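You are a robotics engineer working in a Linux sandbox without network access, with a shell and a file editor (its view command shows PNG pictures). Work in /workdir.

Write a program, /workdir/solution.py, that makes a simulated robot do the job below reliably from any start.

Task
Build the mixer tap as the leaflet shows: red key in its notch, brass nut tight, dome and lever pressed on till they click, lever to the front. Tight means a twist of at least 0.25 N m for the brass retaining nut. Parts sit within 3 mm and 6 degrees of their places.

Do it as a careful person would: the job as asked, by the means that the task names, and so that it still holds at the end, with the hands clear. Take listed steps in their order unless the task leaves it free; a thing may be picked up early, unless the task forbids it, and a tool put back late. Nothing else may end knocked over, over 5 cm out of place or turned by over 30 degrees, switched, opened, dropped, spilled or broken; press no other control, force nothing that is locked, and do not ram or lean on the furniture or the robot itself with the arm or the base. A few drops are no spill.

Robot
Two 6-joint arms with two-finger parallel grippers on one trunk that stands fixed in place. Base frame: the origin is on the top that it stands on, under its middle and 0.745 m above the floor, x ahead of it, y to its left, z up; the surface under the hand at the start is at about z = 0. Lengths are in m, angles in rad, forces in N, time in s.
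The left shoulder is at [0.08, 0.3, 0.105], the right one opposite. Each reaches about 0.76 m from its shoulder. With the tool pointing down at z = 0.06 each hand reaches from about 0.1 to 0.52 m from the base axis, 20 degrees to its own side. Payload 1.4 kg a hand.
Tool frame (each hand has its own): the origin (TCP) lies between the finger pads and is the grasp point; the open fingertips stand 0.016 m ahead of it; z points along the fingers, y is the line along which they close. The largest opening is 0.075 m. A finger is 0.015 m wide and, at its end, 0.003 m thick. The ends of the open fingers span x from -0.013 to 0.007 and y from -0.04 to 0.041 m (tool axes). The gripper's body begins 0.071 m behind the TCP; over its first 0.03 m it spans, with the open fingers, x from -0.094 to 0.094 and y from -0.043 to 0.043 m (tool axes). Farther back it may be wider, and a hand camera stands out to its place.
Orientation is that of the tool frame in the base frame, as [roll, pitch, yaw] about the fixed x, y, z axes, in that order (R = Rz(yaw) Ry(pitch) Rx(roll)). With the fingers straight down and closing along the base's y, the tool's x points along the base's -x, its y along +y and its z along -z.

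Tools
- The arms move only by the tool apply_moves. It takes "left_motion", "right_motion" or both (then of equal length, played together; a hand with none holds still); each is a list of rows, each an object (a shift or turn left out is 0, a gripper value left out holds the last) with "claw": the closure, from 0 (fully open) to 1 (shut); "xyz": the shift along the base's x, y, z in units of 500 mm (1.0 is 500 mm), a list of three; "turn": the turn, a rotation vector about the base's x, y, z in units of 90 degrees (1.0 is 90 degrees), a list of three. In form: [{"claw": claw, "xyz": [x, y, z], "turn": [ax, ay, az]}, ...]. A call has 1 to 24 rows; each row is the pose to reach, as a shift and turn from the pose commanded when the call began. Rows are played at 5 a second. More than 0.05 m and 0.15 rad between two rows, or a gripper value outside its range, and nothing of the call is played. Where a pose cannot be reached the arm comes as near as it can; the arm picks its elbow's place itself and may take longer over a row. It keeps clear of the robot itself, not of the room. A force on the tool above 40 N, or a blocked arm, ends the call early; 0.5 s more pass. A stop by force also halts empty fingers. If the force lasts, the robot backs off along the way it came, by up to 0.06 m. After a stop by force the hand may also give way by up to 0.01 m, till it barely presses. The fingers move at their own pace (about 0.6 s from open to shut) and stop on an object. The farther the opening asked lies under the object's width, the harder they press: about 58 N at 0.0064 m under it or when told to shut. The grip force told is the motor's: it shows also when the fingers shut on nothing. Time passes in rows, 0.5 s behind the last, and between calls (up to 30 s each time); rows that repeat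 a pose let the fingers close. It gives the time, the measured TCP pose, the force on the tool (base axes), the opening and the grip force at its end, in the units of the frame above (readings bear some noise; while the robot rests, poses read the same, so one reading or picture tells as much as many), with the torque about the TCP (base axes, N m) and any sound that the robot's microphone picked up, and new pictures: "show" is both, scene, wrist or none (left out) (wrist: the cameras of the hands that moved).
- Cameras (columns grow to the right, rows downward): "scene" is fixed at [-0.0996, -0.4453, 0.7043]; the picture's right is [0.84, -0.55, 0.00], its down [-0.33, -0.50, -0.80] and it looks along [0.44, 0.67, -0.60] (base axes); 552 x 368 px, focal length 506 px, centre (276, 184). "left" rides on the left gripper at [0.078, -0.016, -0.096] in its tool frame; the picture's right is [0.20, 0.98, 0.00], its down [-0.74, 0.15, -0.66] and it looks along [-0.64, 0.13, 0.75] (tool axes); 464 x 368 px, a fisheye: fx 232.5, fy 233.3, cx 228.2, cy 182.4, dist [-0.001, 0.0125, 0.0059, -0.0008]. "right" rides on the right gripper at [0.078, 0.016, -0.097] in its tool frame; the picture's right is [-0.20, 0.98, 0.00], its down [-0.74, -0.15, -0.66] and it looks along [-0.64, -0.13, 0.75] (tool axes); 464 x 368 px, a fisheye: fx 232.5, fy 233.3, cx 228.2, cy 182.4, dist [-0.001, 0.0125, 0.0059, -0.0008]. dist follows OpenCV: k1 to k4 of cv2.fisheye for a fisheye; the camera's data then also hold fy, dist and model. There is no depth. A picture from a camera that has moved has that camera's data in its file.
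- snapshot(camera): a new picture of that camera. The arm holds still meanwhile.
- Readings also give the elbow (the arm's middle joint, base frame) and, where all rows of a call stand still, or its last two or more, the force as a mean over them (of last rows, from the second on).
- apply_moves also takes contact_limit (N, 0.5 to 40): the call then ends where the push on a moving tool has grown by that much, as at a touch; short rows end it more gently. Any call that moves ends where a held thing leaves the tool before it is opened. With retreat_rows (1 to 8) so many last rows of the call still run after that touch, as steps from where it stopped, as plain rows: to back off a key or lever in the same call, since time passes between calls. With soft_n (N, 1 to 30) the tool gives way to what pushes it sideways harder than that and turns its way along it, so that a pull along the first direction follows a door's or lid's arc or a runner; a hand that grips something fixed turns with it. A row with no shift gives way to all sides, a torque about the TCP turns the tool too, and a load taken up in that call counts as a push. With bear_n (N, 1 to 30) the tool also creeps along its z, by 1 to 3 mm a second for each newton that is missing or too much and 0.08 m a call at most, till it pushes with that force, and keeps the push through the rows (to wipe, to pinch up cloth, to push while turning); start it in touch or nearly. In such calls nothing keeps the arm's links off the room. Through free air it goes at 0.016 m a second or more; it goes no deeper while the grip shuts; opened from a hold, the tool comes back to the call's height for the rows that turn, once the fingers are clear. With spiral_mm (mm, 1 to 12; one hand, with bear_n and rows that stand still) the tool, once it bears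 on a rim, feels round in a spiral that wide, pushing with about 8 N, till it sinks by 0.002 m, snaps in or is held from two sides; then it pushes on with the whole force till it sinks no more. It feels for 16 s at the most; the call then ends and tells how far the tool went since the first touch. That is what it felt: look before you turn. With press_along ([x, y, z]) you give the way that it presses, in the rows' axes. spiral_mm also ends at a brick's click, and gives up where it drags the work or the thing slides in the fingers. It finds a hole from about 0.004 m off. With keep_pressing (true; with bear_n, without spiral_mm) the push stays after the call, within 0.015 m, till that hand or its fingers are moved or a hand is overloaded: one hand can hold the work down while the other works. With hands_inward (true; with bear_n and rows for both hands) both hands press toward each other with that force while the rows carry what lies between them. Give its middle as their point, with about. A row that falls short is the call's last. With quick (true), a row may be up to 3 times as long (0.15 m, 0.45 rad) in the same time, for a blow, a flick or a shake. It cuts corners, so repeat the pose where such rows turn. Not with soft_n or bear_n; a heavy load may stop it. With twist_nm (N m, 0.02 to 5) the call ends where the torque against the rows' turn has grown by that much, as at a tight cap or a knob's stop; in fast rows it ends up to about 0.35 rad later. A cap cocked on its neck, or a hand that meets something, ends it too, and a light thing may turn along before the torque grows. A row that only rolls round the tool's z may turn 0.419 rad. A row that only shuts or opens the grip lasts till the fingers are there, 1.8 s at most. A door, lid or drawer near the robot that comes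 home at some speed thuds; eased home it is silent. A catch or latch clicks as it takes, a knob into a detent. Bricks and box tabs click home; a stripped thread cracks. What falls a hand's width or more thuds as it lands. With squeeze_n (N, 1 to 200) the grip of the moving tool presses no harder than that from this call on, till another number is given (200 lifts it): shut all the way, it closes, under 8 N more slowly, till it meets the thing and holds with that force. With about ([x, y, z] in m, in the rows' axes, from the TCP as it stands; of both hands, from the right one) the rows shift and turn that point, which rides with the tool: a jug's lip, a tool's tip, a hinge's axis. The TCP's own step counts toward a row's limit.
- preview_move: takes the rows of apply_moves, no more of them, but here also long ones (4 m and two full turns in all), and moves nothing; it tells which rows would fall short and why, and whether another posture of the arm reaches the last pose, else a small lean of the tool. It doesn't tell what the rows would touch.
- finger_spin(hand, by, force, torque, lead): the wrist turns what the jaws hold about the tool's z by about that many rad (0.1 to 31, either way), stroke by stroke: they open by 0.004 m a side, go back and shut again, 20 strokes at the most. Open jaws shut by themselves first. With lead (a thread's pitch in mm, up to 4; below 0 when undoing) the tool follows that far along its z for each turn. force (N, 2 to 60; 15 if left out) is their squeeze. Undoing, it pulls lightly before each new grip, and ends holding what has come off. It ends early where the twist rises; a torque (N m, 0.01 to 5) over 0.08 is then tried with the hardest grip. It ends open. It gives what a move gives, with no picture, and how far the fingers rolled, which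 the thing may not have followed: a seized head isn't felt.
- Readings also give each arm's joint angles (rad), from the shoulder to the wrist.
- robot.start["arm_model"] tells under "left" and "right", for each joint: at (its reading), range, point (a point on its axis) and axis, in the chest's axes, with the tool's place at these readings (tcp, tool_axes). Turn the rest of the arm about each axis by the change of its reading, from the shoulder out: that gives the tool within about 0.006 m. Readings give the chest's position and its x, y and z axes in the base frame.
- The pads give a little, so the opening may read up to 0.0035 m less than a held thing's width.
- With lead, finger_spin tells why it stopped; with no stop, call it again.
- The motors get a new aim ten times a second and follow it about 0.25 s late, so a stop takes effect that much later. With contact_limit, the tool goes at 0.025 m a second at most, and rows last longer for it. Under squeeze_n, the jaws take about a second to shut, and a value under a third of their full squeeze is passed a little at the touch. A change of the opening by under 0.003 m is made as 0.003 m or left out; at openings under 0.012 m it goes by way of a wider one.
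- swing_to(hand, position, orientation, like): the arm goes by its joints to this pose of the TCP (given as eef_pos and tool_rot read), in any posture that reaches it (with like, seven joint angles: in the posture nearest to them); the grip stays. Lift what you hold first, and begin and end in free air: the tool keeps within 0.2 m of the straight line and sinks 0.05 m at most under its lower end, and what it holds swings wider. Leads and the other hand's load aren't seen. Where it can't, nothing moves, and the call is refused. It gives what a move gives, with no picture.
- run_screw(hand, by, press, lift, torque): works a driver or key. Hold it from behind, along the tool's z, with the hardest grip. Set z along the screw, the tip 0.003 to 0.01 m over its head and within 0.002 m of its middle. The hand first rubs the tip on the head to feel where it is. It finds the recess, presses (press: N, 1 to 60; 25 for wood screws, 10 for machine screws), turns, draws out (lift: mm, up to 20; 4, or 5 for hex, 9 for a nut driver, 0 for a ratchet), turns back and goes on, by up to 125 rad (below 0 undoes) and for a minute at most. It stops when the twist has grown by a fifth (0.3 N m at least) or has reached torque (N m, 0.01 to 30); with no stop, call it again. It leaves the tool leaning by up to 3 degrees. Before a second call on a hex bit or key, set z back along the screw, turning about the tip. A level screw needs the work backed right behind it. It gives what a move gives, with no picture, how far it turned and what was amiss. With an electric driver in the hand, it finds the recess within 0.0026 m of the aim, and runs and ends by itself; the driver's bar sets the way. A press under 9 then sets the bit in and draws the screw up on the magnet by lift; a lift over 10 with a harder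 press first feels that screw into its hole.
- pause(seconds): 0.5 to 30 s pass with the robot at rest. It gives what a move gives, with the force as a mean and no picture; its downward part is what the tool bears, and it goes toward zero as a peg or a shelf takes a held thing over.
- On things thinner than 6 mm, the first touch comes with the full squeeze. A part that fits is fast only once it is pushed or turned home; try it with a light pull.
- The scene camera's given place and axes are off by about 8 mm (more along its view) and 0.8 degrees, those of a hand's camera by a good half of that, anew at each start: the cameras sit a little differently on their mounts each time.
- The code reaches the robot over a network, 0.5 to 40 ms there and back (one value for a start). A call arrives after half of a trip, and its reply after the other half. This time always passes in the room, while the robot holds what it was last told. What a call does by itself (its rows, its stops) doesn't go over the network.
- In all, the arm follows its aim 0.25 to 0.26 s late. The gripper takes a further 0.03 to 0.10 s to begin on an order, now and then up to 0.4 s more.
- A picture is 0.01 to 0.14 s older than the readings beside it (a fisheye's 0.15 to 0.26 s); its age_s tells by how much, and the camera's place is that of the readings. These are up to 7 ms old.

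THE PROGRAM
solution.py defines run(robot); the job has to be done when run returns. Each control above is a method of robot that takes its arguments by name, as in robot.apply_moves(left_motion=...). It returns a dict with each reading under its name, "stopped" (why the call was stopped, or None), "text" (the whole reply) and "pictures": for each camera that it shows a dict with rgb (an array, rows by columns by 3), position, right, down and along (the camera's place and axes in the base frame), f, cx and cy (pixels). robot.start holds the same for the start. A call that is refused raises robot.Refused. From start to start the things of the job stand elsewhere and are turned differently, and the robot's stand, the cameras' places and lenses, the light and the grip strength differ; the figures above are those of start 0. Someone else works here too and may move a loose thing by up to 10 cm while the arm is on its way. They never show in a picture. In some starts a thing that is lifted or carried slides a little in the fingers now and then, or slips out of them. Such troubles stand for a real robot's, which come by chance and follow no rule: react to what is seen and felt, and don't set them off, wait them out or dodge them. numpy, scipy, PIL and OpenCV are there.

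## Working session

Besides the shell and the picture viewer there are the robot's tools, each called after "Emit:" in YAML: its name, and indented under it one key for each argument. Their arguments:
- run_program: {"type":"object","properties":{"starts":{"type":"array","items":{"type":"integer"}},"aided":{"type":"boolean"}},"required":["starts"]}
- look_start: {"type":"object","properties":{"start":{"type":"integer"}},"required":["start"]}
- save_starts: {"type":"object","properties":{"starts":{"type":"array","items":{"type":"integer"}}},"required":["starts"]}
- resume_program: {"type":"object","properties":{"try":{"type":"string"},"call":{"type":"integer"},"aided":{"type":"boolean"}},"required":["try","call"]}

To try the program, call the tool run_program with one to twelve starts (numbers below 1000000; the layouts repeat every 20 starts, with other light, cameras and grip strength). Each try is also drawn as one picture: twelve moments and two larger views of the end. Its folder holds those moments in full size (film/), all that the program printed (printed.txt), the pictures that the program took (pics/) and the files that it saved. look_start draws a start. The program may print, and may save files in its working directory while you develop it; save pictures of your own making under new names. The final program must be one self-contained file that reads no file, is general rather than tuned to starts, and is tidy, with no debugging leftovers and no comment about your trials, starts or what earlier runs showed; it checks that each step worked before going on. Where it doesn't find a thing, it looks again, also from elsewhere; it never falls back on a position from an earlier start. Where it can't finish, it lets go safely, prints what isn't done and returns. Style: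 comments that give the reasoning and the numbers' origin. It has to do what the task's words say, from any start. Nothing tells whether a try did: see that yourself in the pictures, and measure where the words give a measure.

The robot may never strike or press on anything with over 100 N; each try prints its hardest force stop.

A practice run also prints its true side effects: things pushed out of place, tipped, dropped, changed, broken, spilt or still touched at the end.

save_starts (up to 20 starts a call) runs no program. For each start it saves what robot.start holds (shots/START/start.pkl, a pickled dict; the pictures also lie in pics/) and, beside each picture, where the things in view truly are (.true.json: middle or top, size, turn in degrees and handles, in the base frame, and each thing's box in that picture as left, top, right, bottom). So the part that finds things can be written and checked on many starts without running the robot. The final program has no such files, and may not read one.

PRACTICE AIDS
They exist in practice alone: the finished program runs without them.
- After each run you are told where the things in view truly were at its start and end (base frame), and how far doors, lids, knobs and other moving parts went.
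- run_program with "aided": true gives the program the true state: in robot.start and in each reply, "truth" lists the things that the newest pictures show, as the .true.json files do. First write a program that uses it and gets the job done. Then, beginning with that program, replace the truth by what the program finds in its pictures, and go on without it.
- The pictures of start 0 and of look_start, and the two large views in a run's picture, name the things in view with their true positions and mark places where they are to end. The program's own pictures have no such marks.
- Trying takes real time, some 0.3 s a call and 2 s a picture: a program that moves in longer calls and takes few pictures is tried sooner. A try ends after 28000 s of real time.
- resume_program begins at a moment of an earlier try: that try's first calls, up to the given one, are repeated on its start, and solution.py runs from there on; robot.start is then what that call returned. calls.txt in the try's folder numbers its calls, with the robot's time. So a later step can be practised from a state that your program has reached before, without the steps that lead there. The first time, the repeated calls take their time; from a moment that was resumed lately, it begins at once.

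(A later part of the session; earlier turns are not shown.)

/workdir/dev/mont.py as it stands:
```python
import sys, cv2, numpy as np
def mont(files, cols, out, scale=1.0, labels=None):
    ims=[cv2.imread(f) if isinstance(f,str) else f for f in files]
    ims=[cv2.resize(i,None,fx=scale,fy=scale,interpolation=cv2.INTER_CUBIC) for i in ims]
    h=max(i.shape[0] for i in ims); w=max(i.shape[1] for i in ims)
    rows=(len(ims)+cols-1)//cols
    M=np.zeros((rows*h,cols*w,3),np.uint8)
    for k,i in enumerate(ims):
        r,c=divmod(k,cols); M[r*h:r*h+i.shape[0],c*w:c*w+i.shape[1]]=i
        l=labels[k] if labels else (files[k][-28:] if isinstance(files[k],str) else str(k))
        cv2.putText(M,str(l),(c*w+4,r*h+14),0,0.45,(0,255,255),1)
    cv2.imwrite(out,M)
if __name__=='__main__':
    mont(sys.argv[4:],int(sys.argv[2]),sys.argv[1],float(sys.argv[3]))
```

```bash
cd /workdir; cat src/70_plan.py src/80_steps.py
```

```text
# ---------------------------------------------------------------- choosing grasps

PAD = np.array([3, 0, 9]) * MM      # tool axes; where the pads bear
PAD_OVER_TIP = 8.5 * MM             # over the fingers' lowest corner, at any lean that is used
COMPASS = np.arange(0, 360, 7.5) * DEG
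HEADINGS, LEANS = (grid.ravel() for grid in np.meshgrid(COMPASS, np.arange(8, 45, 4) * DEG))
LIFT = 0.05         # the hand comes straight down on a loose part from this height
HOVER = 0.025       # and brings a part to this height over its entry
TUBE_GAPE = 0.055

Move = collections.namedtuple("Move", "cost hand grasp place")
NO_MOVE = Move(np.inf, None, None, None)


def fingers_at(height, heading, lean):
    """Tool poses with the pads on the z axis and the fingertips at a height."""
    return shift(z=height + PAD_OVER_TIP) @ leaning(heading, lean) @ shift(*-PAD)


def grasps(part):
    """Tool poses in the part's axes."""
    return fingers_at(part.tip, HEADINGS, LEANS)


def load_of(part, held):
    """The balls that cover a part, for its pose in the tool's axes."""
    return np.column_stack([carry(held, part.bulk[:, :3]), part.bulk[:, 3]])


def tightness(room):
    return np.where(room > 2 * MM, (5 * MM / np.maximum(room, MM)) ** 3, np.inf)


def lean_costs():
    """At a lean of about 16 degrees the wrist is right over the work."""
    return ((LEANS - 16 * DEG) / (16 * DEG)) ** 2


@functools.lru_cache(None)
def own_costs(part):
    """The cost of each grasp wherever the part is."""
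    costs = lean_costs()
    if part is CARTRIDGE:
        costs[np.abs(np.sin(2 * HEADINGS)) > 0.01] = np.inf
    if part.limb:
        for opening in (part.width, (part.width + part.gape) / 2, part.gape):
            balls = hand_balls(opening)
            tools = shift(z=np.linspace(0, LIFT, 6))[:, None] @ grasps(part)
            room = (distance_to(part.limb, carry(tools, balls[:, :3])) - balls[:, 3]).min((0, -1))
            costs += tightness(room) / 3
    return costs


def strain(hand, *tools):
    """How awkward it is to reach all of these tool poses; infinite out of reach."""
    joints = joints_for(hand.foot, inverse(hand.base) @ np.array(tools)) - hand.offsets
    room = joint_room(joints).min(0)
    # The farther out the arm is stretched, the less is known of its sag.
    reach = length(tools[0][..., :2, 3] - hand.foot[:2])
    cost = (0.12 / np.maximum(room, 0.01)) ** 2 + (np.maximum(reach - 0.3, 0) / 0.15) ** 2 + (joints[0, ..., 4] / 0.6) ** 2
    return np.where(room > JOINT_MARGIN, cost, np.inf)


def reach_costs(hand, pose, tools, lift, opening, things):
    """The cost of coming down along a pose's z to tool poses that are given in its axes."""
    tools = pose @ shift(z=np.linspace(0, lift, 4))[:, None] @ tools
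    costs = strain(hand, tools[0], tools[-1])
    within = np.isfinite(costs)
    if within.any():
        costs[within] += tightness(clearance(things, *arm_balls(hand, hand.joints_to_reach(tools[:, within]), opening)).min(0))
    return costs


def part_room(part, poses, things):
    return clearance(things, carry(poses, part.bulk[:, :3]), part.bulk[:, 3])


def lift_for(bench, part):
    """How far a loose part has to go up to be free: farther if it hangs on the tap."""
    pose = bench.loose[part]
    return max(LIFT, (bench.tap[2, 3] + part.entry + HOVER - pose[2, 3]) * bench.over_tap(pose))


def pick_costs(hands, bench, part):
    """For each hand and grasp, the cost of taking a loose part."""
    return own_costs(part) + [reach_costs(hand, bench.loose[part], grasps(part), lift_for(bench, part), part.gape,
                                          bench.things(part)) for hand in hands]


def swivel_room(bench, start, ends):
    """The cost of what the tube comes near to as the spout swivels from one yaw to others."""
    ways = bench.tap @ shift(z=SPOUT.seat) @ turn(2, np.linspace(start, ends, 20))
    return tightness(part_room(SPOUT, ways, bench.fixtures()).min(0) / 4)


def fitting_costs(hand, bench, part, tools):
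    """For grasps that go round the compass, the cost of putting the part on the tap, and the part's yaw there."""
    costs = reach_costs(hand, bench.tap @ shift(z=part.seat), tools, part.entry - part.seat + HOVER, part.gape, bench.things(part))
    yaws = wrap(COMPASS)
    # The spout can go on askew and be swivelled to the front then.
    extra = 1.5 + np.abs(yaws) + swivel_room(bench, 0, yaws) if part is SPOUT else np.full(len(yaws), np.inf if part.keyed else 0)
    extra[0] = 0
    table = np.array([np.roll(costs.reshape(-1, len(yaws)), -k, 1).ravel() + more for k, more in enumerate(extra)])
    return table.min(0), yaws[table.argmin(0)]


@functools.lru_cache(None)
def tube_grasps():
    """Tool poses in the spout's axes that take its tube from above, and what each costs."""
    tools, costs = [], []
    along = np.abs(np.sin(HEADINGS)) > np.cos(16 * DEG)
    for out, roll in itertools.product((0.095, 0.125, 0.15), np.arange(-30, 31, 15) * DEG):
        tools.append(shift(0, -out, 0.0178 + 0.414 * out) @ turn(1, roll) @ fingers_at(-0.014, HEADINGS[along], LEANS[along]))
        costs.append(lean_costs()[along] + (np.cos(HEADINGS[along]) / 0.25) ** 2 + (roll / 0.35) ** 2 + (0.15 - out) / 0.04)
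    return np.vstack(tools), np.concatenate(costs)


def swivel_costs(hand, bench, yaws):
    """For each grasp of the tube, the cost of leading it through these yaws."""
    tools, costs = tube_grasps()
    return costs + np.max([reach_costs(hand, bench.tap @ shift(z=SPOUT.seat) @ turn(2, yaw), tools, LIFT, TUBE_GAPE,
                                       bench.things(SPOUT)) for yaw in yaws], 0)


def spare_places(bench, part):
    """Poses on level ground, clear of all else, at which a part can wait."""
    spots = level_grid(np.array([0.31, 0, 0]), (5, 14), 0.03).reshape(-1, 3)
    poses = (pose_of(spots)[:, None] @ turn(2, COMPASS[::4] if part.keyed else [0.0]) @ part.stances[0]).reshape(-1, 4, 4)
    under = carry(poses, part.bulk[:, :3])[:, :, None] + (part.bulk[:, 3, None, None] + 0.012) * BALL
    floors = bench.floor_at(under[..., :2]).reshape(len(poses), -1)
    poses = (shift(z=floors[:, 0]) @ poses)[np.ptp(floors, axis=1) == 0]
    standing = [(ROOM[1:], shift()), (RESTS + LEAFLET, bench.board), (bench.tap_shape(part)[1:], bench.tap)] + bench.others(part)
    return poses[part_room(part, poses, standing) > 0.015]


def best_few(hands, tools, costs):
    """For each hand that has any: its cheapest grasps and their costs."""
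    picked = [(hand, np.argsort(own)[:min(40, np.isfinite(own).sum())], own) for hand, own in zip(hands, costs)]
    return [(hand, tools[some], own[some]) for hand, some, own in picked if len(some)]


def relay(hands, bench, part, carriers, limit=np.inf):
    """The best move of a part to a spare place from which it can go on to the tap, if one costs less than a limit.

    carriers lists hands with the grasps that they may bring it with, and their costs so far.
    """
    things, places = bench.things(part), spare_places(bench, part)
    takers = best_few(hands, grasps(part), [own_costs(part) + fitting_costs(hand, bench, part, grasps(part))[0] for hand in hands])
    if not (carriers and takers):
        return NO_MOVE
    # Reach alone bounds a place's cost from below; clearance is checked for the best only.
    bounds = sum(np.min([(costs + strain(hand, places[:, None] @ tools)).min(1) for hand, tools, costs in leg], 0)
                 for leg in (carriers, takers))
    best = NO_MOVE
    for index in np.argsort(bounds)[:60]:
        if bounds[index] >= min(best.cost - 0.3, limit):
            break
        there, onward = ([costs + reach_costs(hand, places[index], tools, LIFT, part.gape, things) for hand, tools, costs in leg]
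                         for leg in (carriers, takers))
        for (hand, tools, _), costs in zip(carriers, there):
            total = costs.min() + np.concatenate(onward).min()
            if total < min(best.cost, limit):
                best = Move(total, hand, tools[costs.argmin()], places[index])
    return best


def plan(hands, bench, part, detour):
    """The best next move of a loose part: onto the tap, or to a place on its way.

    A stop on the way lets the other hand take over, or the same hand take it
    from another side. It costs detour more, for each pick is a risk.
    """
    tools, picks = grasps(part), pick_costs(hands, bench, part)
    costs = picks + [fitting_costs(hand, bench, part, tools)[0] for hand in hands]
    side, k = np.unravel_index(costs.argmin(), costs.shape)
    if costs.min() > detour + picks.min():
        move = relay(hands, bench, part, best_few(hands, tools, picks), costs.min() - detour)
        if move.hand is not None:
            return move
    if not np.isfinite(costs.min()):
        raise Setback("no hand can bring the %s to the tap" % part.name)
    return Move(costs.min(), hands[side], tools[k], None)


# ---------------------------------------------------------------- a part in the hand

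STEP = 3 * MM       # of a descent; two steps that make no way load the soft arm with about 3 N


class Grip:
    """A part in a hand; held is its pose in the tool's axes."""

    def __init__(self, rig, hand, part, held):
        self.rig, self.hand, self.part, self.held = rig, hand, part, held
        self.known = True       # whether the last look bore out that pose

    def pose(self):
        return self.rig.tool(self.hand) @ self.held

    def height(self, base):
        return (inverse(base) @ self.pose())[2, 3]

    def tool_for(self, pose):
        return pose @ inverse(self.held)

    def holds(self):
        return abs(self.rig.opening(self.hand) - self.part.width) < 3 * MM

    def heading(self):
        """The way the fingers point, in the part's axes."""
        return np.arctan2(-self.held[1, 0], self.held[1, 1])

    def square(self):
        """Allow for the jaws, which centre and square the part as they shut."""
        axis = self.held[:3, 2]
        self.held = moved(self.held, np.r_[0, -self.held[1, 3], 0, np.cross(axis, unit(axis * [1, 0, 1]))])
        if self.part is CARTRIDGE:
            self.held = self.held @ turn(2, wrap(4 * self.heading()) / 4)

    def see(self, view):
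        """Measure how the part lies in the fingers; it may have slid since the last look."""
        if not self.holds():
            raise Setback("the %s is not between the fingers" % self.part.name)

        def fit(guess, slack):
            # The pads fix it across the jaws. It can slide between them, and pivot about the line through them.
            doubt = [slack * MM, 0.3 * MM, slack * MM, 0.3 * DEG, 1.3 * slack * DEG, (1 + slack) * DEG * bool(self.part.limb)]
            return fit_shape([view], self.part.shape, guess, doubt, rider=lambda view: view.tool, heading=self.heading())

        # A wider search must fit clearly better to be believed.
        held, support = fit(self.held, 1)
        for guesses, needed, enough in (([self.held], 0.04, 1), (self.slips(), 0.06, 0.5)):
            if support < enough:
                other = max((fit(guess, 3) for guess in guesses), key=lambda entry: entry[1])
                held, support = other if other[1] > support + needed else (held, support)
        trace("held", gap(self.held, held), support)
        self.known = support > PLAIN - 0.05
        if self.known:
            self.held = held

    def slips(self):
        """Poses that the part may have slipped to: pivoted about the pads, and lower."""
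        pivots = shift(*PAD) @ turn(1, np.arange(-32, 33, 8) * DEG) @ shift(*-PAD)
        return (pivots[:, None] @ self.held @ shift(z=[0, -7 * MM])).reshape(-1, 4, 4)

    def lower(self, base, until):
        """Go down a pose's z axis to a height. False if the part comes to rest before."""
        stalls = 0
        while self.height(base) > until:
            before = self.height(base)
            self.rig.glide(self.hand, self.tool_for(base @ shift(z=before - STEP)))
            stalls = stalls + 1 if before - self.height(base) < STEP / 4 else 0
            trace("lower", gap(np.eye(4), inverse(base) @ self.pose()), self.rig.force(self.hand))
            if stalls == 2:
                return False
        return True

    def centred(self, base, play=0.0):
        """The base, shifted sideways till it lies within some play of the part."""
        off = (inverse(base) @ self.pose())[:2, 3]
        return base @ shift(*off * max(0, 1 - play / (length(off) + 1e-9)))

    def feel_about(self, base):
        """Dab the part on the edge that it hangs on, at the likeliest spots first. True when it drops in.

        Sliding it would not do: the arm is too soft to overcome the friction.
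        """
        ledge = self.height(base)
        spots = np.stack(np.meshgrid(*[np.arange(-5, 5.1, 0.25) * MM] * 2), -1).reshape(-1, 2)
        # The camera judges worst along its line of sight.
        chance = np.exp(-0.5 * ((spots @ turn(2, self.heading())[:2, :2] / [2 * MM, 1.2 * MM]) ** 2).sum(1))
        for _ in range(40):
            here = (inverse(base) @ self.pose())[:3, 3]
            chance *= 1 - 0.7 * np.exp(-0.5 * (length(spots - here[:2]) / (0.7 * MM)) ** 2)
            spot = np.r_[spots[chance.argmax()], here[2]]
            # The lift also takes up what the command lies below the part.
            way = np.array([here, spot, spot, spot, spot]) + np.outer([3, 3, 3, 1.2, 0], STEP * UP)
            self.rig.follow(self.hand, self.tool_for(base @ pose_of(way)))
            trace("dab", gap(np.eye(4), inverse(base) @ self.pose()), self.rig.force(self.hand), spot[:2] / MM)
            if self.height(base) < ledge - 2 * MM:
                return True
        return False

    def slide_in(self, base):
        """Lower the part till it is past every edge; returns where its way turned out to be."""
        for _ in range(4):
            if self.lower(base, self.part.snug):
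                return base
            if not self.feel_about(base):
                break
            base = self.centred(base)
        raise Setback("the %s hangs on an edge, %.0f mm over its seat"
                      % (self.part.name, (self.height(base) - self.part.seat) / MM))

    def press(self, base, most):
        """Push with a growing force till the part clicks, or goes no farther under the most force (N)."""
        rig, force, stalls, step = self.rig, 0.0, 0, MM
        # The pads slide at about 25 N, so the hand may go on when the part does not.
        while stalls < 3 and not rig.clicked and self.height(base) > self.part.seat - 5 * MM:
            before = self.height(base)
            goal = self.centred(base, MM) @ shift(z=before - step)
            # At about 30 N the command is so far ahead that the robot takes the arm for blocked.
            free = rig.bear(self.hand, self.tool_for(goal), self.pose()[:3, 3], force=-force * base[:3, 2])
            trace("press", gap(np.eye(4), inverse(base) @ self.pose()), rig.force(self.hand), force)
            if not free:
                break
            if rig.force(self.hand) @ base[:3, 2] >= most or force >= most:
                stalls, step = stalls + (before - self.height(base) < MM), 0
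            elif before - self.height(base) < MM:
                force, step = force + 2.5, MM
            else:
                step = 2 * MM
        rig.ease(self.hand)
```

```bash
cd /workdir; cat src/90_job.py
```

```text
# ---------------------------------------------------------------- the job

PITCH = 1.5 * MM    # of the nut's thread, which takes four turns
THREAD_START = -4 * MM
TIGHT = 0.55        # N m as read: the 0.25 asked for, the wrist's friction, and a margin
SWIVELS = np.array([90, 50, 25]) * DEG
STRAIGHT = 1.2 * DEG    # at the spout's middle that is under 2 mm


class Job:
    """The steps of the leaflet, each checked before the next."""

    def __init__(self, robot):
        self.rig, self.bench, self.grip = Rig(robot), Bench(), None
        self.done = []          # the parts that are home and fast
        self.turned = 0.0       # how far the nut has gone along its thread

    # ------------------------------------------------------------ finding things

    def begin(self):
        """Look round, learn the arms' and cameras' errors from these pictures, and find everything."""
        rig = self.rig
        views = survey(rig, rig.hands, UNKNOWN)
        views += [rig.view_of(hand, rig.robot.start) for hand in rig.hands]
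        for hand in rig.hands:
            hand.find_mount([view for view in views if view.hand is hand])
        calibrate(rig.hands, views)
        self.locate(views)

    def free_hands(self):
        return [hand for hand in self.rig.hands if self.grip is None or self.grip.hand is not hand]

    def look_at(self, point, views):
        """Add a picture of a point from a new side to the views. False if there is none to be had."""
        things = UNKNOWN + ([] if self.bench.tap is None else self.bench.things())
        view = look_from_elsewhere(self.rig, self.free_hands(), point, views, things)
        views += [view] * (view is not None)
        return view is not None

    def locate(self, views):
        """Find the board, the tap and every part that is neither in a hand nor done with."""
        bench = self.bench
        parts = [part for part in PARTS if part not in self.done and (self.grip is None or self.grip.part is not part)]
        last = {part: bench.tap @ bench.fitted.pop(part) if part in bench.fitted else bench.loose.pop(part, None) for part in parts}
        try:
            self.locate_tap(views)
            # What is plainly still in its place comes first, so that nothing else is taken for it.
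            unmoved = [part for part in parts if last[part] is not None and Search(bench, views, part).verify(last[part])[0] > PLAIN]
            for part in sorted(parts, key=lambda part: part not in unmoved):
                bench.note(part, self.find(part, views, last[part]))
        finally:
            bench.loose.update({part: pose for part, pose in last.items()
                                if pose is not None and part not in bench.loose and part not in bench.fitted})

    def locate_tap(self, views):
        bench = self.bench
        if bench.tap is not None:
            pose, support = fit_tap(bench, views, bench.tap)
            if support > PLAIN:
                bench.tap = pose
                return
        for _ in range(4):
            pose, support = find_tap(bench, views)
            trace("tap", gap(np.eye(4), pose), support)
            if support > PLAIN or not self.look_at(pose[:3, 3] - 0.05 * UP, views):
                break
        if support < SEEN:
            raise Setback("the tap is nowhere to be seen")
        bench.board, bench.tap = find_plate(views, BOARD[0], BOARD_Z, np.arange(-10, 10.1, 0.5) * DEG), pose

    def find(self, part, views, last):
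        """A part's pose. Where the views leave a doubt about it, or about the cartridge's key, more are taken."""
        for looks_left in range(4, -1, -1):
            support, pose = Search(self.bench, views, part).best(last)
            red = 1.0
            if part is CARTRIDGE and support > SEEN:
                red, pose = key_direction(views, pose)
            trace("find " + part.name, gap(np.eye(4), pose), support, red)
            # Without a lead, any place within reach is worth a look.
            point = carry(pose, 0.025 * UP) if support > SEEN else self.rig.rng.uniform((0.2, -0.45, 0), (0.45, 0.45, 0))
            if support > PLAIN and red > 0.35 or not looks_left or not self.look_at(point, views):
                break
        if support < SEEN or red < 0.1:
            raise Setback("the %s cannot be made out" % part.name)
        return pose

    # ------------------------------------------------------------ measuring from close by

    def see_loose(self, part, views, doubt):
        tilt = 1.5 * DEG * (part in (SPOUT, CARTRIDGE) or lean_of(self.bench.loose[part]) > DEG)
        pose, support = fit_shape(views, part.shape, self.bench.loose[part],
                                  [doubt, doubt, 0.7 * doubt, tilt, tilt, 2.5 * DEG * part.keyed],
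                                  [(self.bench.tap_shape(part), self.bench.tap)] * self.bench.over_tap(self.bench.loose[part]).item())
        trace("see " + part.name, gap(self.bench.loose[part], pose), support)
        if support < SEEN:
            raise Setback("the %s is not where it was" % part.name)
        self.bench.loose[part] = pose
        return pose

    def see_tap(self, view, doubt, hiding=(), but=None):
        bench = self.bench
        pose, support = fit_shape([view], bench.tap_shape(but), bench.tap, [doubt] * 3 + [0.3 * DEG, 0.3 * DEG, 0.5 * DEG], hiding)
        trace("see tap", gap(bench.tap, pose), support)
        if support < PLAIN:
            raise Setback("the tap is not where it was")
        bench.tap = pose

    def inspect(self, part, hand):
        """Measure how a part sits on the tap, from a hand that is over it. Returns its pose there."""
        bench, view = self.bench, self.rig.look(hand)
        guess = bench.fitted[part]
        self.see_tap(view, 2 * MM, [(part.shape, bench.tap @ guess)], but=part)
        pose, support = fit_shape([view], part.shape, bench.tap @ guess,
                                  [0.5 * MM, 0.5 * MM, 3 * MM, 0.7 * DEG, 0.7 * DEG, 3 * DEG * part.keyed],
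                                  [(bench.tap_shape(part), bench.tap)])
        trace("on tap " + part.name, gap(np.eye(4), inverse(bench.tap) @ pose), support)
        if support > SEEN:
            bench.note(part, pose)
        if support < SEEN or part not in bench.fitted:
            self.done = [other for other in self.done if other is not part]
            raise Setback("the %s does not sit as it should" % part.name)
        return inverse(bench.tap) @ pose

    # ------------------------------------------------------------ carrying

    def go_to(self, hand, tool):
        """Take a hand and its load to a pose, with the other hand out of the way."""
        things = self.bench.things()
        retire(self.rig, self.rig.other(hand), things)
        load = None if self.grip is None else load_of(self.grip.part, self.grip.held)
        self.rig.travel(hand, hand.joints_to_reach(tool), things, load)

    def take(self, part, hand, grasp):
        rig, bench = self.rig, self.bench
        lift = lift_for(bench, part)
        rig.jaws(hand, part.gape)
        self.go_to(hand, bench.loose[part] @ shift(z=LIFT) @ grasp)
        views = []
        for doubt, height in ((4 * MM, 0.4 * LIFT), (2 * MM, 0), (1.5 * MM, 0)):
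            views.append(rig.look(hand))
            pose = self.see_loose(part, views[-2:], doubt)
            rig.settle(hand, pose @ shift(z=height) @ grasp, within=1.2 * MM)
        grip = Grip(rig, hand, part, inverse(rig.tool(hand)) @ pose)
        rig.jaws(hand, 0)
        if not grip.holds():
            raise Setback("the jaws shut to %.0f mm on the %s" % (rig.opening(hand) / MM, part.name))
        grip.square()
        self.grip = grip
        del bench.loose[part]
        rig.glide(hand, grip.tool_for(pose @ shift(z=lift)), step=0.008 if bench.over_tap(pose) else 0.025)
        grip.see(rig.look(hand))

    def let_go(self, rise_by):
        """Open the jaws and draw the hand straight off."""
        grip, self.grip = self.grip, None
        self.rig.jaws(grip.hand, grip.part.gape)
        rise(self.rig, grip.hand, rise_by)

    def set_down(self, later=None):
        """Put the part in the hand on the spare place that suits its next move, on the bench as it will be later."""
        rig, grip = self.rig, self.grip
        place = relay(rig.hands, later or self.bench, grip.part, [(grip.hand, inverse(grip.held)[None], np.zeros(1))]).place
        if place is None:
            raise Setback("there is no place to put the %s down" % grip.part.name)
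        self.go_to(grip.hand, grip.tool_for(place @ shift(z=LIFT)))
        grip.see(rig.look(grip.hand))
        rig.settle(grip.hand, grip.tool_for(place @ shift(z=0.01)), within=1.5 * MM)
        grip.lower(place, -0.012)
        rig.ease(grip.hand)
        self.bench.loose[grip.part] = grip.centred(place)
        self.let_go(LIFT)

    def put_on(self, yaw):
        """Bring the part in the hand over the tap, slide it on and press it."""
        rig, bench, grip = self.rig, self.bench, self.grip
        part, hand = grip.part, grip.hand

        def over(height):
            return grip.tool_for(bench.tap @ turn(2, yaw) @ shift(z=part.entry + height))

        self.go_to(hand, over(HOVER))
        for doubt, height in ((3 * MM, 0.012), (1.5 * MM, 0.005), (MM, 0.005)):
            view = rig.look(hand)
            grip.see(view)
            if not grip.known:
                raise Setback("the %s has slipped in the fingers" % part.name)
            self.see_tap(view, doubt, [(part.shape, grip.pose())])
            rig.settle(hand, over(height))
        base = grip.slide_in(bench.tap @ turn(2, yaw))
        if part is SPOUT:
            grip.lower(base, part.seat)
        mark("in", self, base)
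        rig.clicked = False
        grip.press(base, part.push)
        bench.fitted[part] = shift(z=THREAD_START) if part is NUT else seat_of(part, yaw)
        self.let_go(part.entry + HOVER - max(grip.height(base), part.seat))
        self.inspect(part, hand)

    # ------------------------------------------------------------ working on the tap

    def best_reach(self, costs_of):
        """The hand and the index at which costs_of(hand) is least."""
        costs = np.array([costs_of(hand) for hand in self.rig.hands])
        side, *index = np.unravel_index(costs.argmin(), costs.shape)
        if not np.isfinite(costs.min()):
            raise Setback("no hand can get at the tap")
        return (self.rig.hands[side], *index)

    def press_from_above(self, part):
        """Press a part home with the fingertips, which cannot slide off as the pads may."""
        rig, bench = self.rig, self.bench
        opening, height = part.crown
        tools, now = fingers_at(height, HEADINGS, LEANS), bench.fitted[part]
        # The fingertips are meant to touch, so the part counts as lower than it is.
        things = bench.fixtures() + [(placed(part.shape, shift(z=-0.006) @ now), bench.tap)]
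        hand, k = self.best_reach(lambda hand: lean_costs() + reach_costs(hand, bench.tap @ now, tools, 0.035, opening, things))
        rig.jaws(hand, opening)
        grip = Grip(rig, hand, part, inverse(tools[k]))
        self.go_to(hand, bench.tap @ now @ shift(z=0.035) @ tools[k])
        for doubt, lift in ((3 * MM, 0.024), (1.5 * MM, 0.008)):
            self.see_tap(rig.look(hand), doubt)
            rig.settle(hand, bench.tap @ shift(z=now[2, 3] + lift) @ tools[k])
        grip.lower(bench.tap, part.seat - 0.003)
        grip.press(bench.tap, 33)
        rise(rig, hand, 0.035)
        rig.jaws(hand, part.gape)
        self.inspect(part, hand)

    def screw_down(self):
        """Run the nut down in strokes of the whole hand about the tap's axis, and tighten it."""
        rig, bench = self.rig, self.bench

        def stroke_costs(hand):
            """The cost per turn of strokes, by lean, first heading and number of headings."""
            costs = own_costs(NUT) + reach_costs(hand, bench.tap @ shift(z=NUT.seat), grasps(NUT), 0.04, NUT.gape, bench.things())
            costs = costs.reshape(-1, len(COMPASS))
            worst = np.maximum.accumulate([np.roll(costs, k, 1) for k in range(25)])
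            return np.moveaxis((worst + 3) / np.maximum(np.arange(25) - 4, 1e-3)[:, None, None], 0, -1)

        hand, lean, first, count = self.best_reach(stroke_costs)
        lean, first, span = LEANS[lean * len(COMPASS)], COMPASS[first], COMPASS[count]
        trace("strokes", hand.side, np.degrees([lean, span]))

        def tool(angle, lift=0.0):
            """The tool at the nut, so far into a stroke."""
            height = np.clip(THREAD_START - PITCH * self.turned / (2 * np.pi), NUT.seat, THREAD_START)
            return bench.tap @ fingers_at(height + NUT.tip + lift, first - angle, lean)

        def angle_now():
            now = inverse(bench.tap) @ rig.tool(hand)
            return wrap(first - span / 2 - np.arctan2(-now[0, 1], now[1, 1])) + span / 2

        def swing(angle, lift=0.0, **options):
            angles = np.linspace(angle_now(), angle, int(abs(angle - angle_now()) / 0.13) + 2)[1:]
            return rig.follow(hand, tool(angles, lift), **options)

        def grip_at(angle):
            rig.jaws(hand, NUT.gape)
            swing(angle)
            rig.settle(hand, tool(angle), within=1.5 * MM)
            # With this squeeze the pads slip at about 0.6 N m, which spares the thread.
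            if abs(rig.jaws(hand, 0, squeeze=45) - NUT.width) > 3 * MM:
                raise Setback("the jaws shut to %.0f mm on the nut" % (rig.opening(hand) / MM))

        def tighten():
            """Twist harder and harder. True once the nut stands up to it."""
            start, felt = angle_now(), [0.0]
            while len(felt) < 14 and angle_now() - start < 25 * DEG and felt[-1] < TIGHT:
                rig.bear(hand, tool(angle_now() + DEG), bench.tap[:3, 3], torque=-min(0.15 * len(felt), TIGHT) * UP)
                rig.move(hand, [{}] * 3)
                felt.append(rig.torque(hand)[2])
            trace("twist", np.round(felt, 2), np.degrees(angle_now() - start))
            self.turned += angle_now() - start
            rig.ease(hand)
            return np.sort(felt)[-2:].mean() > TIGHT - 0.1 or max(felt) >= TIGHT

        rig.jaws(hand, NUT.gape)
        self.go_to(hand, tool(span / 2, 0.04))
        for doubt, lift in ((3 * MM, 0.015), (1.5 * MM, 0)):
            self.see_tap(rig.look(hand), doubt)
            rig.settle(hand, tool(span / 2, lift), within=1.5 * MM)
        tight, most = False, self.turned + 6 * 2 * np.pi
        while not tight and self.turned < most:
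            grip_at(0)
            try:
                free = swing(span, -MM, twist_nm=0.3)
            finally:
                self.turned += angle_now()
            trace("stroke", np.degrees(self.turned), rig.force(hand), rig.torque(hand))
            if not free or self.turned > 4.3 * 2 * np.pi:
                grip_at(span / 3)
                tight = tighten()
        # Tight long before the thread's end means that it is cocked: back it off again.
        cocked = tight and self.turned < 3 * 2 * np.pi
        while cocked and self.turned > -span / 2:
            grip_at(span)
            swing(0)
            self.turned -= span
        rig.jaws(hand, NUT.gape)
        swing(span / 2)
        rise(rig, hand, 0.04)
        if cocked or not tight:
            self.turned = 0.0
            raise Setback("the nut binds on its thread" if cocked else "the nut turns without getting tight")
        bench.fitted[NUT] = seat_of(NUT)
        if self.inspect(NUT, hand)[2, 3] > NUT.seat + 3 * MM:
            raise Setback("the nut is tight, but not down")

    def swivel(self, goal=0.0):
        """Measure the spout's yaw from above its tube, and lead it round till that is the goal."""
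        rig, bench = self.rig, self.bench
        for _ in range(6):
            yaw = yaw_of(bench.fitted[SPOUT])
            # Shorter ways cost more, but may be easier to reach.
            ends = yaw + np.clip(wrap(goal - yaw), -SWIVELS, SWIVELS)
            hand, way, k = self.best_reach(lambda hand: [
                swivel_costs(hand, bench, np.linspace(yaw, end, 4)) + 4 * abs(wrap(goal - end)) for end in ends])
            end = ends[way]

            def tool(angle, lift=0.0):
                return bench.tap @ shift(z=SPOUT.seat + lift) @ turn(2, angle) @ tube_grasps()[0][k]

            rig.jaws(hand, TUBE_GAPE)
            self.go_to(hand, tool(yaw, LIFT))
            yaw = self.spout_yaw(hand)
            if abs(wrap(goal - yaw)) > STRAIGHT:
                rig.glide(hand, tool(yaw, LIFT / 2))
                rig.settle(hand, tool(yaw), within=2 * MM)
                # A light grip centres the tube and lets it slide.
                rig.jaws(hand, 0, squeeze=8)
                rig.follow(hand, tool(yaw + np.linspace(0, wrap(end - yaw), int(abs(wrap(end - yaw)) / 0.06) + 2)[1:]))
                rig.settle(hand, tool(end), within=MM)
                bench.fitted[SPOUT] = seat_of(SPOUT, end)
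                rig.jaws(hand, TUBE_GAPE)
                rise(rig, hand, LIFT)
                yaw = self.spout_yaw(hand)
            if abs(wrap(goal - yaw)) < 1.5 * STRAIGHT:
                return
        raise Setback("the spout does not stay where it is turned to")

    def spout_yaw(self, hand):
        """Measure the fitted spout's yaw; it may have swung far from where it was."""
        bench, view = self.bench, self.rig.look(hand)
        self.see_tap(view, 2 * MM, [(SPOUT.shape, bench.tap @ bench.fitted[SPOUT])], but=SPOUT)
        pose, support = fit_spout(bench, [view])
        trace("spout yaw", np.degrees(yaw_of(pose)), support)
        if support < SEEN:
            raise Setback("the spout does not show where it was")
        bench.fitted[SPOUT] = pose
        return yaw_of(pose)

    # ------------------------------------------------------------ the leaflet's steps

    def make_room(self):
        """Move aside the parts that could hardly be taken once the spout's tube hangs over them."""
        hands, bench = self.rig.hands, self.bench
        later = bench.with_spout(0.0)
        for part in PARTS[1:]:
            if self.grip is None:
                picks = pick_costs(hands, bench, part)
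                if pick_costs(hands, later, part).min() > picks.min() + 4:
                    move = relay(hands, later, part, best_few(hands, grasps(part), picks))
                    trace("plan", part.name, "aside", move.cost)
                    if move.hand is not None:
                        self.take(part, move.hand, move.grasp)
            if self.grip is not None:
                self.set_down(later)

    def clear_way_to(self, part):
        """Swivel the spout aside if a part that is wanted has got under its tube all the same."""
        bench, now = self.bench, yaw_of(self.bench.fitted[SPOUT])
        turns = np.array([0, -40, 40, -80, 80]) * DEG
        costs = [pick_costs(self.rig.hands, bench.with_spout(now + angle), part).min() for angle in turns]
        best = np.argmin(costs + (turns != 0) * (8 + np.abs(turns) + swivel_room(bench, now, now + turns)))
        if best:
            self.swivel(now + turns[best])

    def fetch(self, part):
        """Get a part into a hand that can put it on the tap. Returns its yaw there."""
        for detour in (4, 8, 30, 30):
            move = NO_MOVE
            if self.grip is None:
                if part is not SPOUT:
                    self.clear_way_to(part)
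                move = plan(self.rig.hands, self.bench, part, detour)
                trace("plan", part.name, move.hand.side, move.cost, np.degrees(np.arccos(-move.grasp[2, 2])), move.place is None)
                self.take(part, move.hand, move.grasp)
            grip = self.grip
            costs, yaws = fitting_costs(grip.hand, self.bench, part, turn(2, COMPASS) @ inverse(grip.held))
            if move.place is None and grip.known and np.isfinite(costs[0]):
                return yaws[0]
            self.set_down()
        raise Setback("no hand can bring the %s to the tap" % part.name)

    def fit(self, part):
        """Get a part from where it is onto its seat, and make it fast."""
        bench = self.bench
        if part not in bench.fitted:
            yaw = self.fetch(part)
            mark("taken", self, yaw)
            self.put_on(yaw)
        if part is NUT:
            self.screw_down()
        elif part.crown is not None:
            if not self.rig.clicked:
                self.press_from_above(part)
            if not self.rig.clicked:
                raise Setback("the %s has not clicked" % part.name)
            bench.fitted[part] = seat_of(part)
        self.rig.clicked = False
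        self.done.append(part)

    def turn_to_front(self):
        if abs(yaw_of(self.bench.fitted[SPOUT])) > 3 * DEG:
            self.swivel()

    def stand_clear(self):
        for hand in self.free_hands():
            retire(self.rig, hand, UNKNOWN if self.bench.tap is None else self.bench.things())

    # ------------------------------------------------------------ after a setback

    def draw_back(self):
        """Take the load off the arms and raise them, with the part if a hand still has it."""
        rig, bench, grip = self.rig, self.bench, self.grip
        if grip is not None and not grip.holds():
            bench.loose[grip.part], self.grip = grip.pose(), None
        for hand in rig.hands:
            rig.ease(hand)
            if hand not in self.free_hands():
                above = bench.tap[2, 3] + grip.part.entry + HOVER - grip.pose()[2, 3]
                rise(rig, hand, max(above, 0.005), step=0.006)
            elif rig.tool(hand)[2, 3] < 0.215:
                if rig.opening(hand) > 5 * MM:
                    rig.jaws(hand, rig.opening(hand) + 0.015)
                rise(rig, hand, 0.215 - rig.tool(hand)[2, 3])

    def look_again(self):
        """Find everything anew that is not in a hand."""
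        rig, bench = self.rig, self.bench
        if bench.tap is None:
            return self.begin()
        views = [] if self.grip is None else [rig.look(self.grip.hand)]
        views += survey(rig, self.free_hands(), bench.things() + UNKNOWN)
        self.locate(views)
        if SPOUT in self.done:
            pose, support = fit_spout(bench, best_views(views, bench.tap[:3, 3])[:3])
            if support > SEEN:
                bench.fitted[SPOUT] = pose

    def insist(self, step, *what):
        """Do a step, and after a setback look again and try anew."""
        for tries_left in range(TRIES - 1, -1, -1):
            try:
                if tries_left < TRIES - 1:
                    self.draw_back()
                    self.look_again()
                return step(*what)
            except Setback as why:
                print("Setback: %s" % why)
                trace("setback", why)
                if not tries_left:
                    raise

    def give_up(self):
        """Put down what is held and take the hands away, as far as that can be done."""
        for step in (self.draw_back, lambda: self.grip and self.set_down(), self.stand_clear):
            try:
                step()
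            except Setback as why:
                print("While giving up: %s" % why)


TRIES = 7


def run(robot):
    job = Job(robot)
    try:
        job.insist(lambda: job.bench.tap is not None or job.begin())
        job.insist(job.make_room)
        for part in PARTS:
            job.insist(job.fit, part)
            mark("fitted", job, part)
            if part is SPOUT:
                job.insist(job.turn_to_front)
        # The work on the tap may have nudged the spout.
        job.insist(job.swivel)
        job.insist(job.stand_clear)
        print("The tap is built.")
    except Setback:
        job.give_up()
        print("Not done: %s." % (", ".join(part.name for part in PARTS if part not in job.done) or "turning the spout to the front"))
```

```bash
cd /workdir; ls runs | tail -30; ls runs/027_start19; cat dev/d0.py dev/rec.py; cat dev/lib.py
```

```text
015_start2
016_start2
017_start2
018_start2
019_start2
020_start2
021_start2
022_start0
023_start0
023_start2
024_start2
025_start2
026_start1
026_start10
026_start13
026_start18
026_start4
026_start6
027_start0
027_start1
027_start11
027_start12
027_start18
027_start19
027_start3
027_start5
027_start6
027_start7
027_start8
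027_start9
calls.txt
film
film.png
log.pkl
pics
printed.txt
solution.py
state100.pkl
state46.pkl
state89.pkl
trace.txt
NAMES={'granite offcut with the tap body':'tap','swivel spout':'spout','tap cartridge':'cartridge','brass retaining nut':'nut','chrome dome':'dome','tap lever':'lever','tap kit board':'board','mixer tap leaflet':'leaflet'}
def true_poses(things):
    o={}
    for t in things:
        n=NAMES.get(t['name']); c=np.array(t['centre']); Y=turn(2,t['yaw']*DEG)
        if n=='tap': o[n]=shift(c[0],c[1],t['foot_top_z'][1])@Y@shift(y=0.0453)
        elif n=='spout': o[n]=shift(*c)@Y@turn(0,t['tilt']*DEG)@shift(0,0.081,-0.0455)
        elif n=='board': o[n]=shift(c[0],c[1],0.009)@Y@turn(2,np.pi/2)
        elif n=='leaflet': o[n]=shift(c[0],c[1],0)@Y
        elif n: o[n]=shift(*c)@Y@shift(0,{'lever':.0405,'cartridge':.0015}.get(n,0),-{'lever':.0158,'cartridge':.0337,'nut':.007,'dome':.0142}[n])
    return o
BY={p.name:p for p in PARTS}
def truth(robot):
    T={}
    for l in robot.log: T.update(true_poses(l[2].get('truth',[])))
    return T
def mm(g): return (np.asarray(g)*np.repeat([1000,57.3],3)[:len(g)]).round(1)
def tr(name):
    for l in REC.log[::-1]:
        for t in l[2].get('truth',[]):
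            if NAMES.get(t['name'])==name: return (t['centre'],t['yaw'],t['tilt'],t['foot_top_z'][0])
def fmt(a):
    if isinstance(a,np.ndarray): return ' '.join('%g'%v for v in (mm(a) if a.shape==(6,) else a.round(2))).join('[]')
    return '%.2f'%a if isinstance(a,float) else str(a)
CUR=[None]; OUT=[]
def trace(tag,*a):
    if tag=='plan': CUR[0]=a[0]
    line='%d %s %s'%(BASE+len(REC.log)-1,tag,' '.join(fmt(x) for x in a))
    if tag.split()[0] in('lower','dab','press','held','stroke','twist','on') and CUR[0] and tr(CUR[0]): line+=' T'+str(tr(CUR[0]))
    if tag.split()[0] in('find','see') and tag.split()[1] in BY and tr(tag.split()[1]): line+=' T'+str(tr(tag.split()[1]))
    open('trace.txt','a').write(line+'\n')
BASE=0
def mark(tag,job,*more):
    """state for resuming"""
    n=BASE+len(REC.log)-1; g=job.grip; b=job.bench
    more=[m.name if isinstance(m,Part) else m for m in more]
    pickle.dump(dict(hands=[h.__dict__ for h in job.rig.hands],lead=job.rig.lead,board=b.board,tap=b.tap,loose={p.name:v for p,v in b.loose.items()},fitted={p.name:v for p,v in b.fitted.items()},
       grip=g and (g.hand.side,g.part.name,g.held),done=[p.name for p in job.done],turned=job.turned,more=more,tag=tag),open('state%d.pkl'%n,'wb'))
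    open('trace.txt','a').write('%d STATE %s\n'%(n,tag))
def load_state(robot,run,n):
    global BASE; BASE=n
    d=pickle.load(open('/workdir/runs/%s/state%d.pkl'%(run,n),'rb'))
    job=Job.__new__(Job); rig=job.rig=Rig.__new__(Rig); rig.robot=robot; rig.reply=robot.start; rig.rng=np.random.default_rng(0); rig.hands=[]; rig.lead=d['lead']; rig.clicked=False
    for hd in d['hands']:
        h=Hand.__new__(Hand); h.__dict__.update(hd); rig.hands.append(h)
    b=job.bench=Bench(); b.board=d['board']; b.tap=d['tap']; b.loose={BY[k]:v for k,v in d['loose'].items()}; b.fitted={BY[k]:v for k,v in d['fitted'].items()}
    job.done=[BY[k] for k in d['done']]; job.turned=d['turned']
    g=d['grip']; job.grip=g and Grip(rig,rig.hands[g[0]=='right'],BY[g[1]],*g[2:]); CUR[0]=g and g[1]
    return job,d['more']


import pickle, time, traceback
class Rec:
    def __init__(s, robot):
        s.r = robot; s.start = robot.start; s.Refused = robot.Refused; s.log = [('start', {}, robot.start)]
    def __getattr__(s, name):
        f = getattr(s.r, name)
        def g(**kw):
            r = f(**kw); s.log.append((name, kw, r))
            t = r.get('text', '')
            if (r.get('stopped') and 'torque' not in r['stopped']) or 'out of reach' in t or r.get('heard'):
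                line='%d !! %s %s %s' % (BASE+len(s.log) - 1, (r.get('stopped') or '')[:90], r.get('heard') or '', [l[-70:] for l in t.split('\n') if 'out of reach' in l] or '')
                open('trace.txt','a').write(line+'\n')
            return r
        return g
    def save(s): pickle.dump(s.log, open('log.pkl', 'wb'))
np.set_printoptions(precision=4, suppress=True, linewidth=170)
_inner = globals().get('run')
def run(robot):
    global REC
    rec = REC = Rec(robot); t0=time.time()
    try: (globals().get('dev') or _inner)(rec)
    except Setback as e: print('SETBACK',e)
    except Exception: print(traceback.format_exc(limit=-3)[-900:])
    finally: rec.save(); print('real %.0f s'%(time.time()-t0))
import glob,pickle,json,sys,time
sys.path.insert(0,'/workdir/dev')
from mont import mont
for _f in sorted(glob.glob('/workdir/src/*.py')): exec(compile(open(_f).read(),_f,'exec'))
np.set_printoptions(precision=4,suppress=True,linewidth=170)
def L(run):
    return pickle.load(open(glob.glob('/workdir/runs/%03d*/log.pkl'%run)[0] if isinstance(run,int) else '/workdir/runs/%s/log.pkl'%run,'rb'))
def state(log,i):
    while 'left_eef_pos' not in log[i][2]: i-=1
    return log[i][2]
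def read_pose(r,h): return pose_of(r[h+'_eef_pos'],Rotation.from_euler('xyz',r[h+'_tool_rot']).as_matrix())
def V(log,i,cam=None):
    d=log[i][2]['pictures']; cam=cam or list(d)[0]; v=View(d[cam])
    if cam!='scene':
        s=state(log,i); v.hand=cam; v.reading=read_pose(s,cam); v.tool=v.reading; v.opening=s[cam+'_gripper_width']; v.mount=inverse(v.reading)@v.pose
    return v
def gam(im,g=0.7): return (255*(im/255.)**g).astype(np.uint8)
def draw(v,pts=(),centre=None,half=None,out=400,g=0.7,rot=None):
    """pts: list of Nx3 base-frame arrays; upright crop about centre (+-half m) or the whole picture"""
    cols=[(0,255,0),(0,0,255),(255,128,0),(0,255,255),(255,0,255)]
    if centre is None:
        s=out/368; im=cv2.resize(gam(v.rgb[...,::-1],g),None,fx=s,fy=s,interpolation=cv2.INTER_CUBIC); f=lambda P:(v.project(P)+.5)*s-.5
    else:
        T=np.array(centre,float); a=unit(T-v.eye); r=unit(np.cross(a,UP)); d=np.cross(a,r); res=2*half/out; D=length(T-v.eye)
        x,y=np.meshgrid((np.arange(out)-out/2)*res,(np.arange(out)-out/2)*res)
        im=gam(sample(v.rgb,v.project(T+x[...,None]*r+y[...,None]*d),cv2.INTER_CUBIC)[...,::-1],g).copy()
        f=lambda P:np.c_[(P-v.eye)@r,(P-v.eye)@d]/((P-v.eye)@a)[:,None]*D/res+out/2
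    for k,P in enumerate(pts):
        if len(P):
            for u in f(np.asarray(P)):
                if np.abs(u).max()<5000: cv2.circle(im,(int(u[0]*16),int(u[1]*16)),12,cols[k%5],-1,cv2.LINE_AA,4)
    if centre is None and v.hand and rot is not False: im=cv2.rotate(im,cv2.ROTATE_180)
    return im
def outline(v,shape,pose,px=4,hiding=()):
    back=inverse(pose); e=carry(back,v.eye)
    return carry(pose,seen_contours(shape,e,px*length(e)/v.focal[0],[(o,back@p) for o,p in hiding])[0])
def start(s): return [('start',{},pickle.load(open('/workdir/shots/%d/start.pkl'%s,'rb')))]
def HV(log,i,hands,cam=None):
    v=V(log,i,cam); v.hand=hands[v.hand]; v.hand.place(v); v.i=i; return v
def calib(log,idx,st=None):
    hands={h:Hand(h,st or log[0][2]) for h in('left','right')}
    views=[HV(log,i,hands,h) for i in idx for h in (log[i][2].get('pictures') or {}) if h!='scene']
    q=[hd.find_mount([v for v in views if v.hand is hd][:6]) for hd in hands.values()]
    return hands,views,q,calibrate(list(hands.values()),views)
NAMES={'granite offcut with the tap body':'tap','swivel spout':'spout','tap cartridge':'cartridge','brass retaining nut':'nut','chrome dome':'dome','tap lever':'lever','tap kit board':'board','mixer tap leaflet':'leaflet'}
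def true_poses(things):
    o={}
    for t in things:
        n=NAMES.get(t['name']); c=np.array(t['centre']); Y=turn(2,t['yaw']*DEG)
        if n=='tap': o[n]=shift(c[0],c[1],t['foot_top_z'][1])@Y@shift(y=0.0453)
        elif n=='spout': o[n]=shift(*c)@Y@turn(0,t['tilt']*DEG)@shift(0,0.081,-0.0455)
        elif n=='board': o[n]=shift(c[0],c[1],0.009)@Y@turn(2,np.pi/2)
        elif n=='leaflet': o[n]=shift(c[0],c[1],0)@Y
        elif n: o[n]=shift(*c)@Y@shift(0,{'lever':.0405,'cartridge':.0015}.get(n,0),-{'lever':.0158,'cartridge':.0337,'nut':.007,'dome':.0142}[n])
    return o
def S(s):
    log=pickle.load(open(glob.glob('/workdir/runs/00[789]_start%d/log.pkl'%s)[0],'rb'))
    T={}
    for l in log: T.update(true_poses(l[2].get('truth',[])))
    return log,T
def SC(s,fresh=False):
    """calibrated survey of start s (cached poses)"""
    import os
    log,T=S(s); idx=[i for i,l in enumerate(log) if l[2].get('pictures')]; f='/workdir/dev/cache/s%d.pkl'%s
    if fresh or not os.path.exists(f):
        hands,views,q,n=calib(log,idx); os.makedirs('/workdir/dev/cache',exist_ok=True)
        pickle.dump(({k:h.__dict__ for k,h in hands.items()},[v.pose for v in views],q,n),open(f,'wb'))
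    hd,poses,q,n=pickle.load(open(f,'rb'))
    hands={k:Hand(k,log[0][2]) for k in hd}
    for k in hd: hands[k].__dict__.update(hd[k])
    views=[HV(log,i,hands,h) for i in idx for h in log[i][2]['pictures'] if h!='scene']
    for v,p in zip(views,poses): v.pose=p; v.tool=p@inverse(v.hand.mount)
    return hands,views,T,(q,n)
def ST(f):
    d=pickle.load(open('/workdir/runs/'+f,'rb')); hands={}
    for hd in d['hands']:
        h=Hand.__new__(Hand); h.__dict__.update(hd); hands[h.side]=h
    return hands,d
def mm(g): return (np.asarray(g)*np.repeat([1000,57.3],3)[:len(g)]).round(1)
def pics(log): return [i for i,l in enumerate(log) if l[2].get('pictures')]

BY={p.name:p for p in PARTS}
def bench_of(T):
    b=Bench(); b.board=T['board']; b.tap=T['tap']; b.loose={P:T[P.name] for P in PARTS}; return b
def HB(s):
    log,T=S(s); hd=pickle.load(open('/workdir/dev/cache/s%d.pkl'%s,'rb'))[0]
    hands=[Hand(k,log[0][2]) for k in('left','right')]
    for h in hands: h.__dict__.update(hd[h.side])
    return hands,bench_of(T)
def R(run):
    """log, hands and the latest state of a run"""
    log=L(run); fs=sorted(glob.glob('/workdir/runs/%s/state*.pkl'%run),key=lambda f:int(f.split('state')[-1][:-4]))
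    return log,ST(fs[0].split('runs/')[1])[0]
def TT(log,i):
    T={}
    for l in log[:i+1]: T.update(true_poses(l[2].get('truth',[])))
    return T
def RS(run):
    """calibrated first survey of a full run (cached)"""
    import os
    log=L(run); idx=pics(log)[:13]; f='/workdir/dev/cache/%s.pkl'%run
    if not os.path.exists(f):
        hands={h:Hand(h,log[0][2]) for h in('left','right')}
        views=[HV(log,i,hands,h) for i in idx for h in log[i][2]['pictures'] if h!='scene']
        q=[hd.find_mount([v for v in views if v.hand is hd]) for hd in hands.values()]; n=calibrate(list(hands.values()),views)
        pickle.dump(({k:h.__dict__ for k,h in hands.items()},[v.pose for v in views],q,n),open(f,'wb'))
    hd,poses,q,n=pickle.load(open(f,'rb'))
    hands={k:Hand(k,log[0][2]) for k in hd}
    for k in hd: hands[k].__dict__.update(hd[k])
    views=[HV(log,i,hands,h) for i in idx for h in log[i][2]['pictures'] if h!='scene']
    for v,p in zip(views,poses): v.pose=p; v.tool=p@inverse(v.hand.mount)
    return hands,views,TT(log,idx[-1]),(q,n)
def SS_(s): return SC(int(s)) if str(s).isdigit() else RS(s)
```

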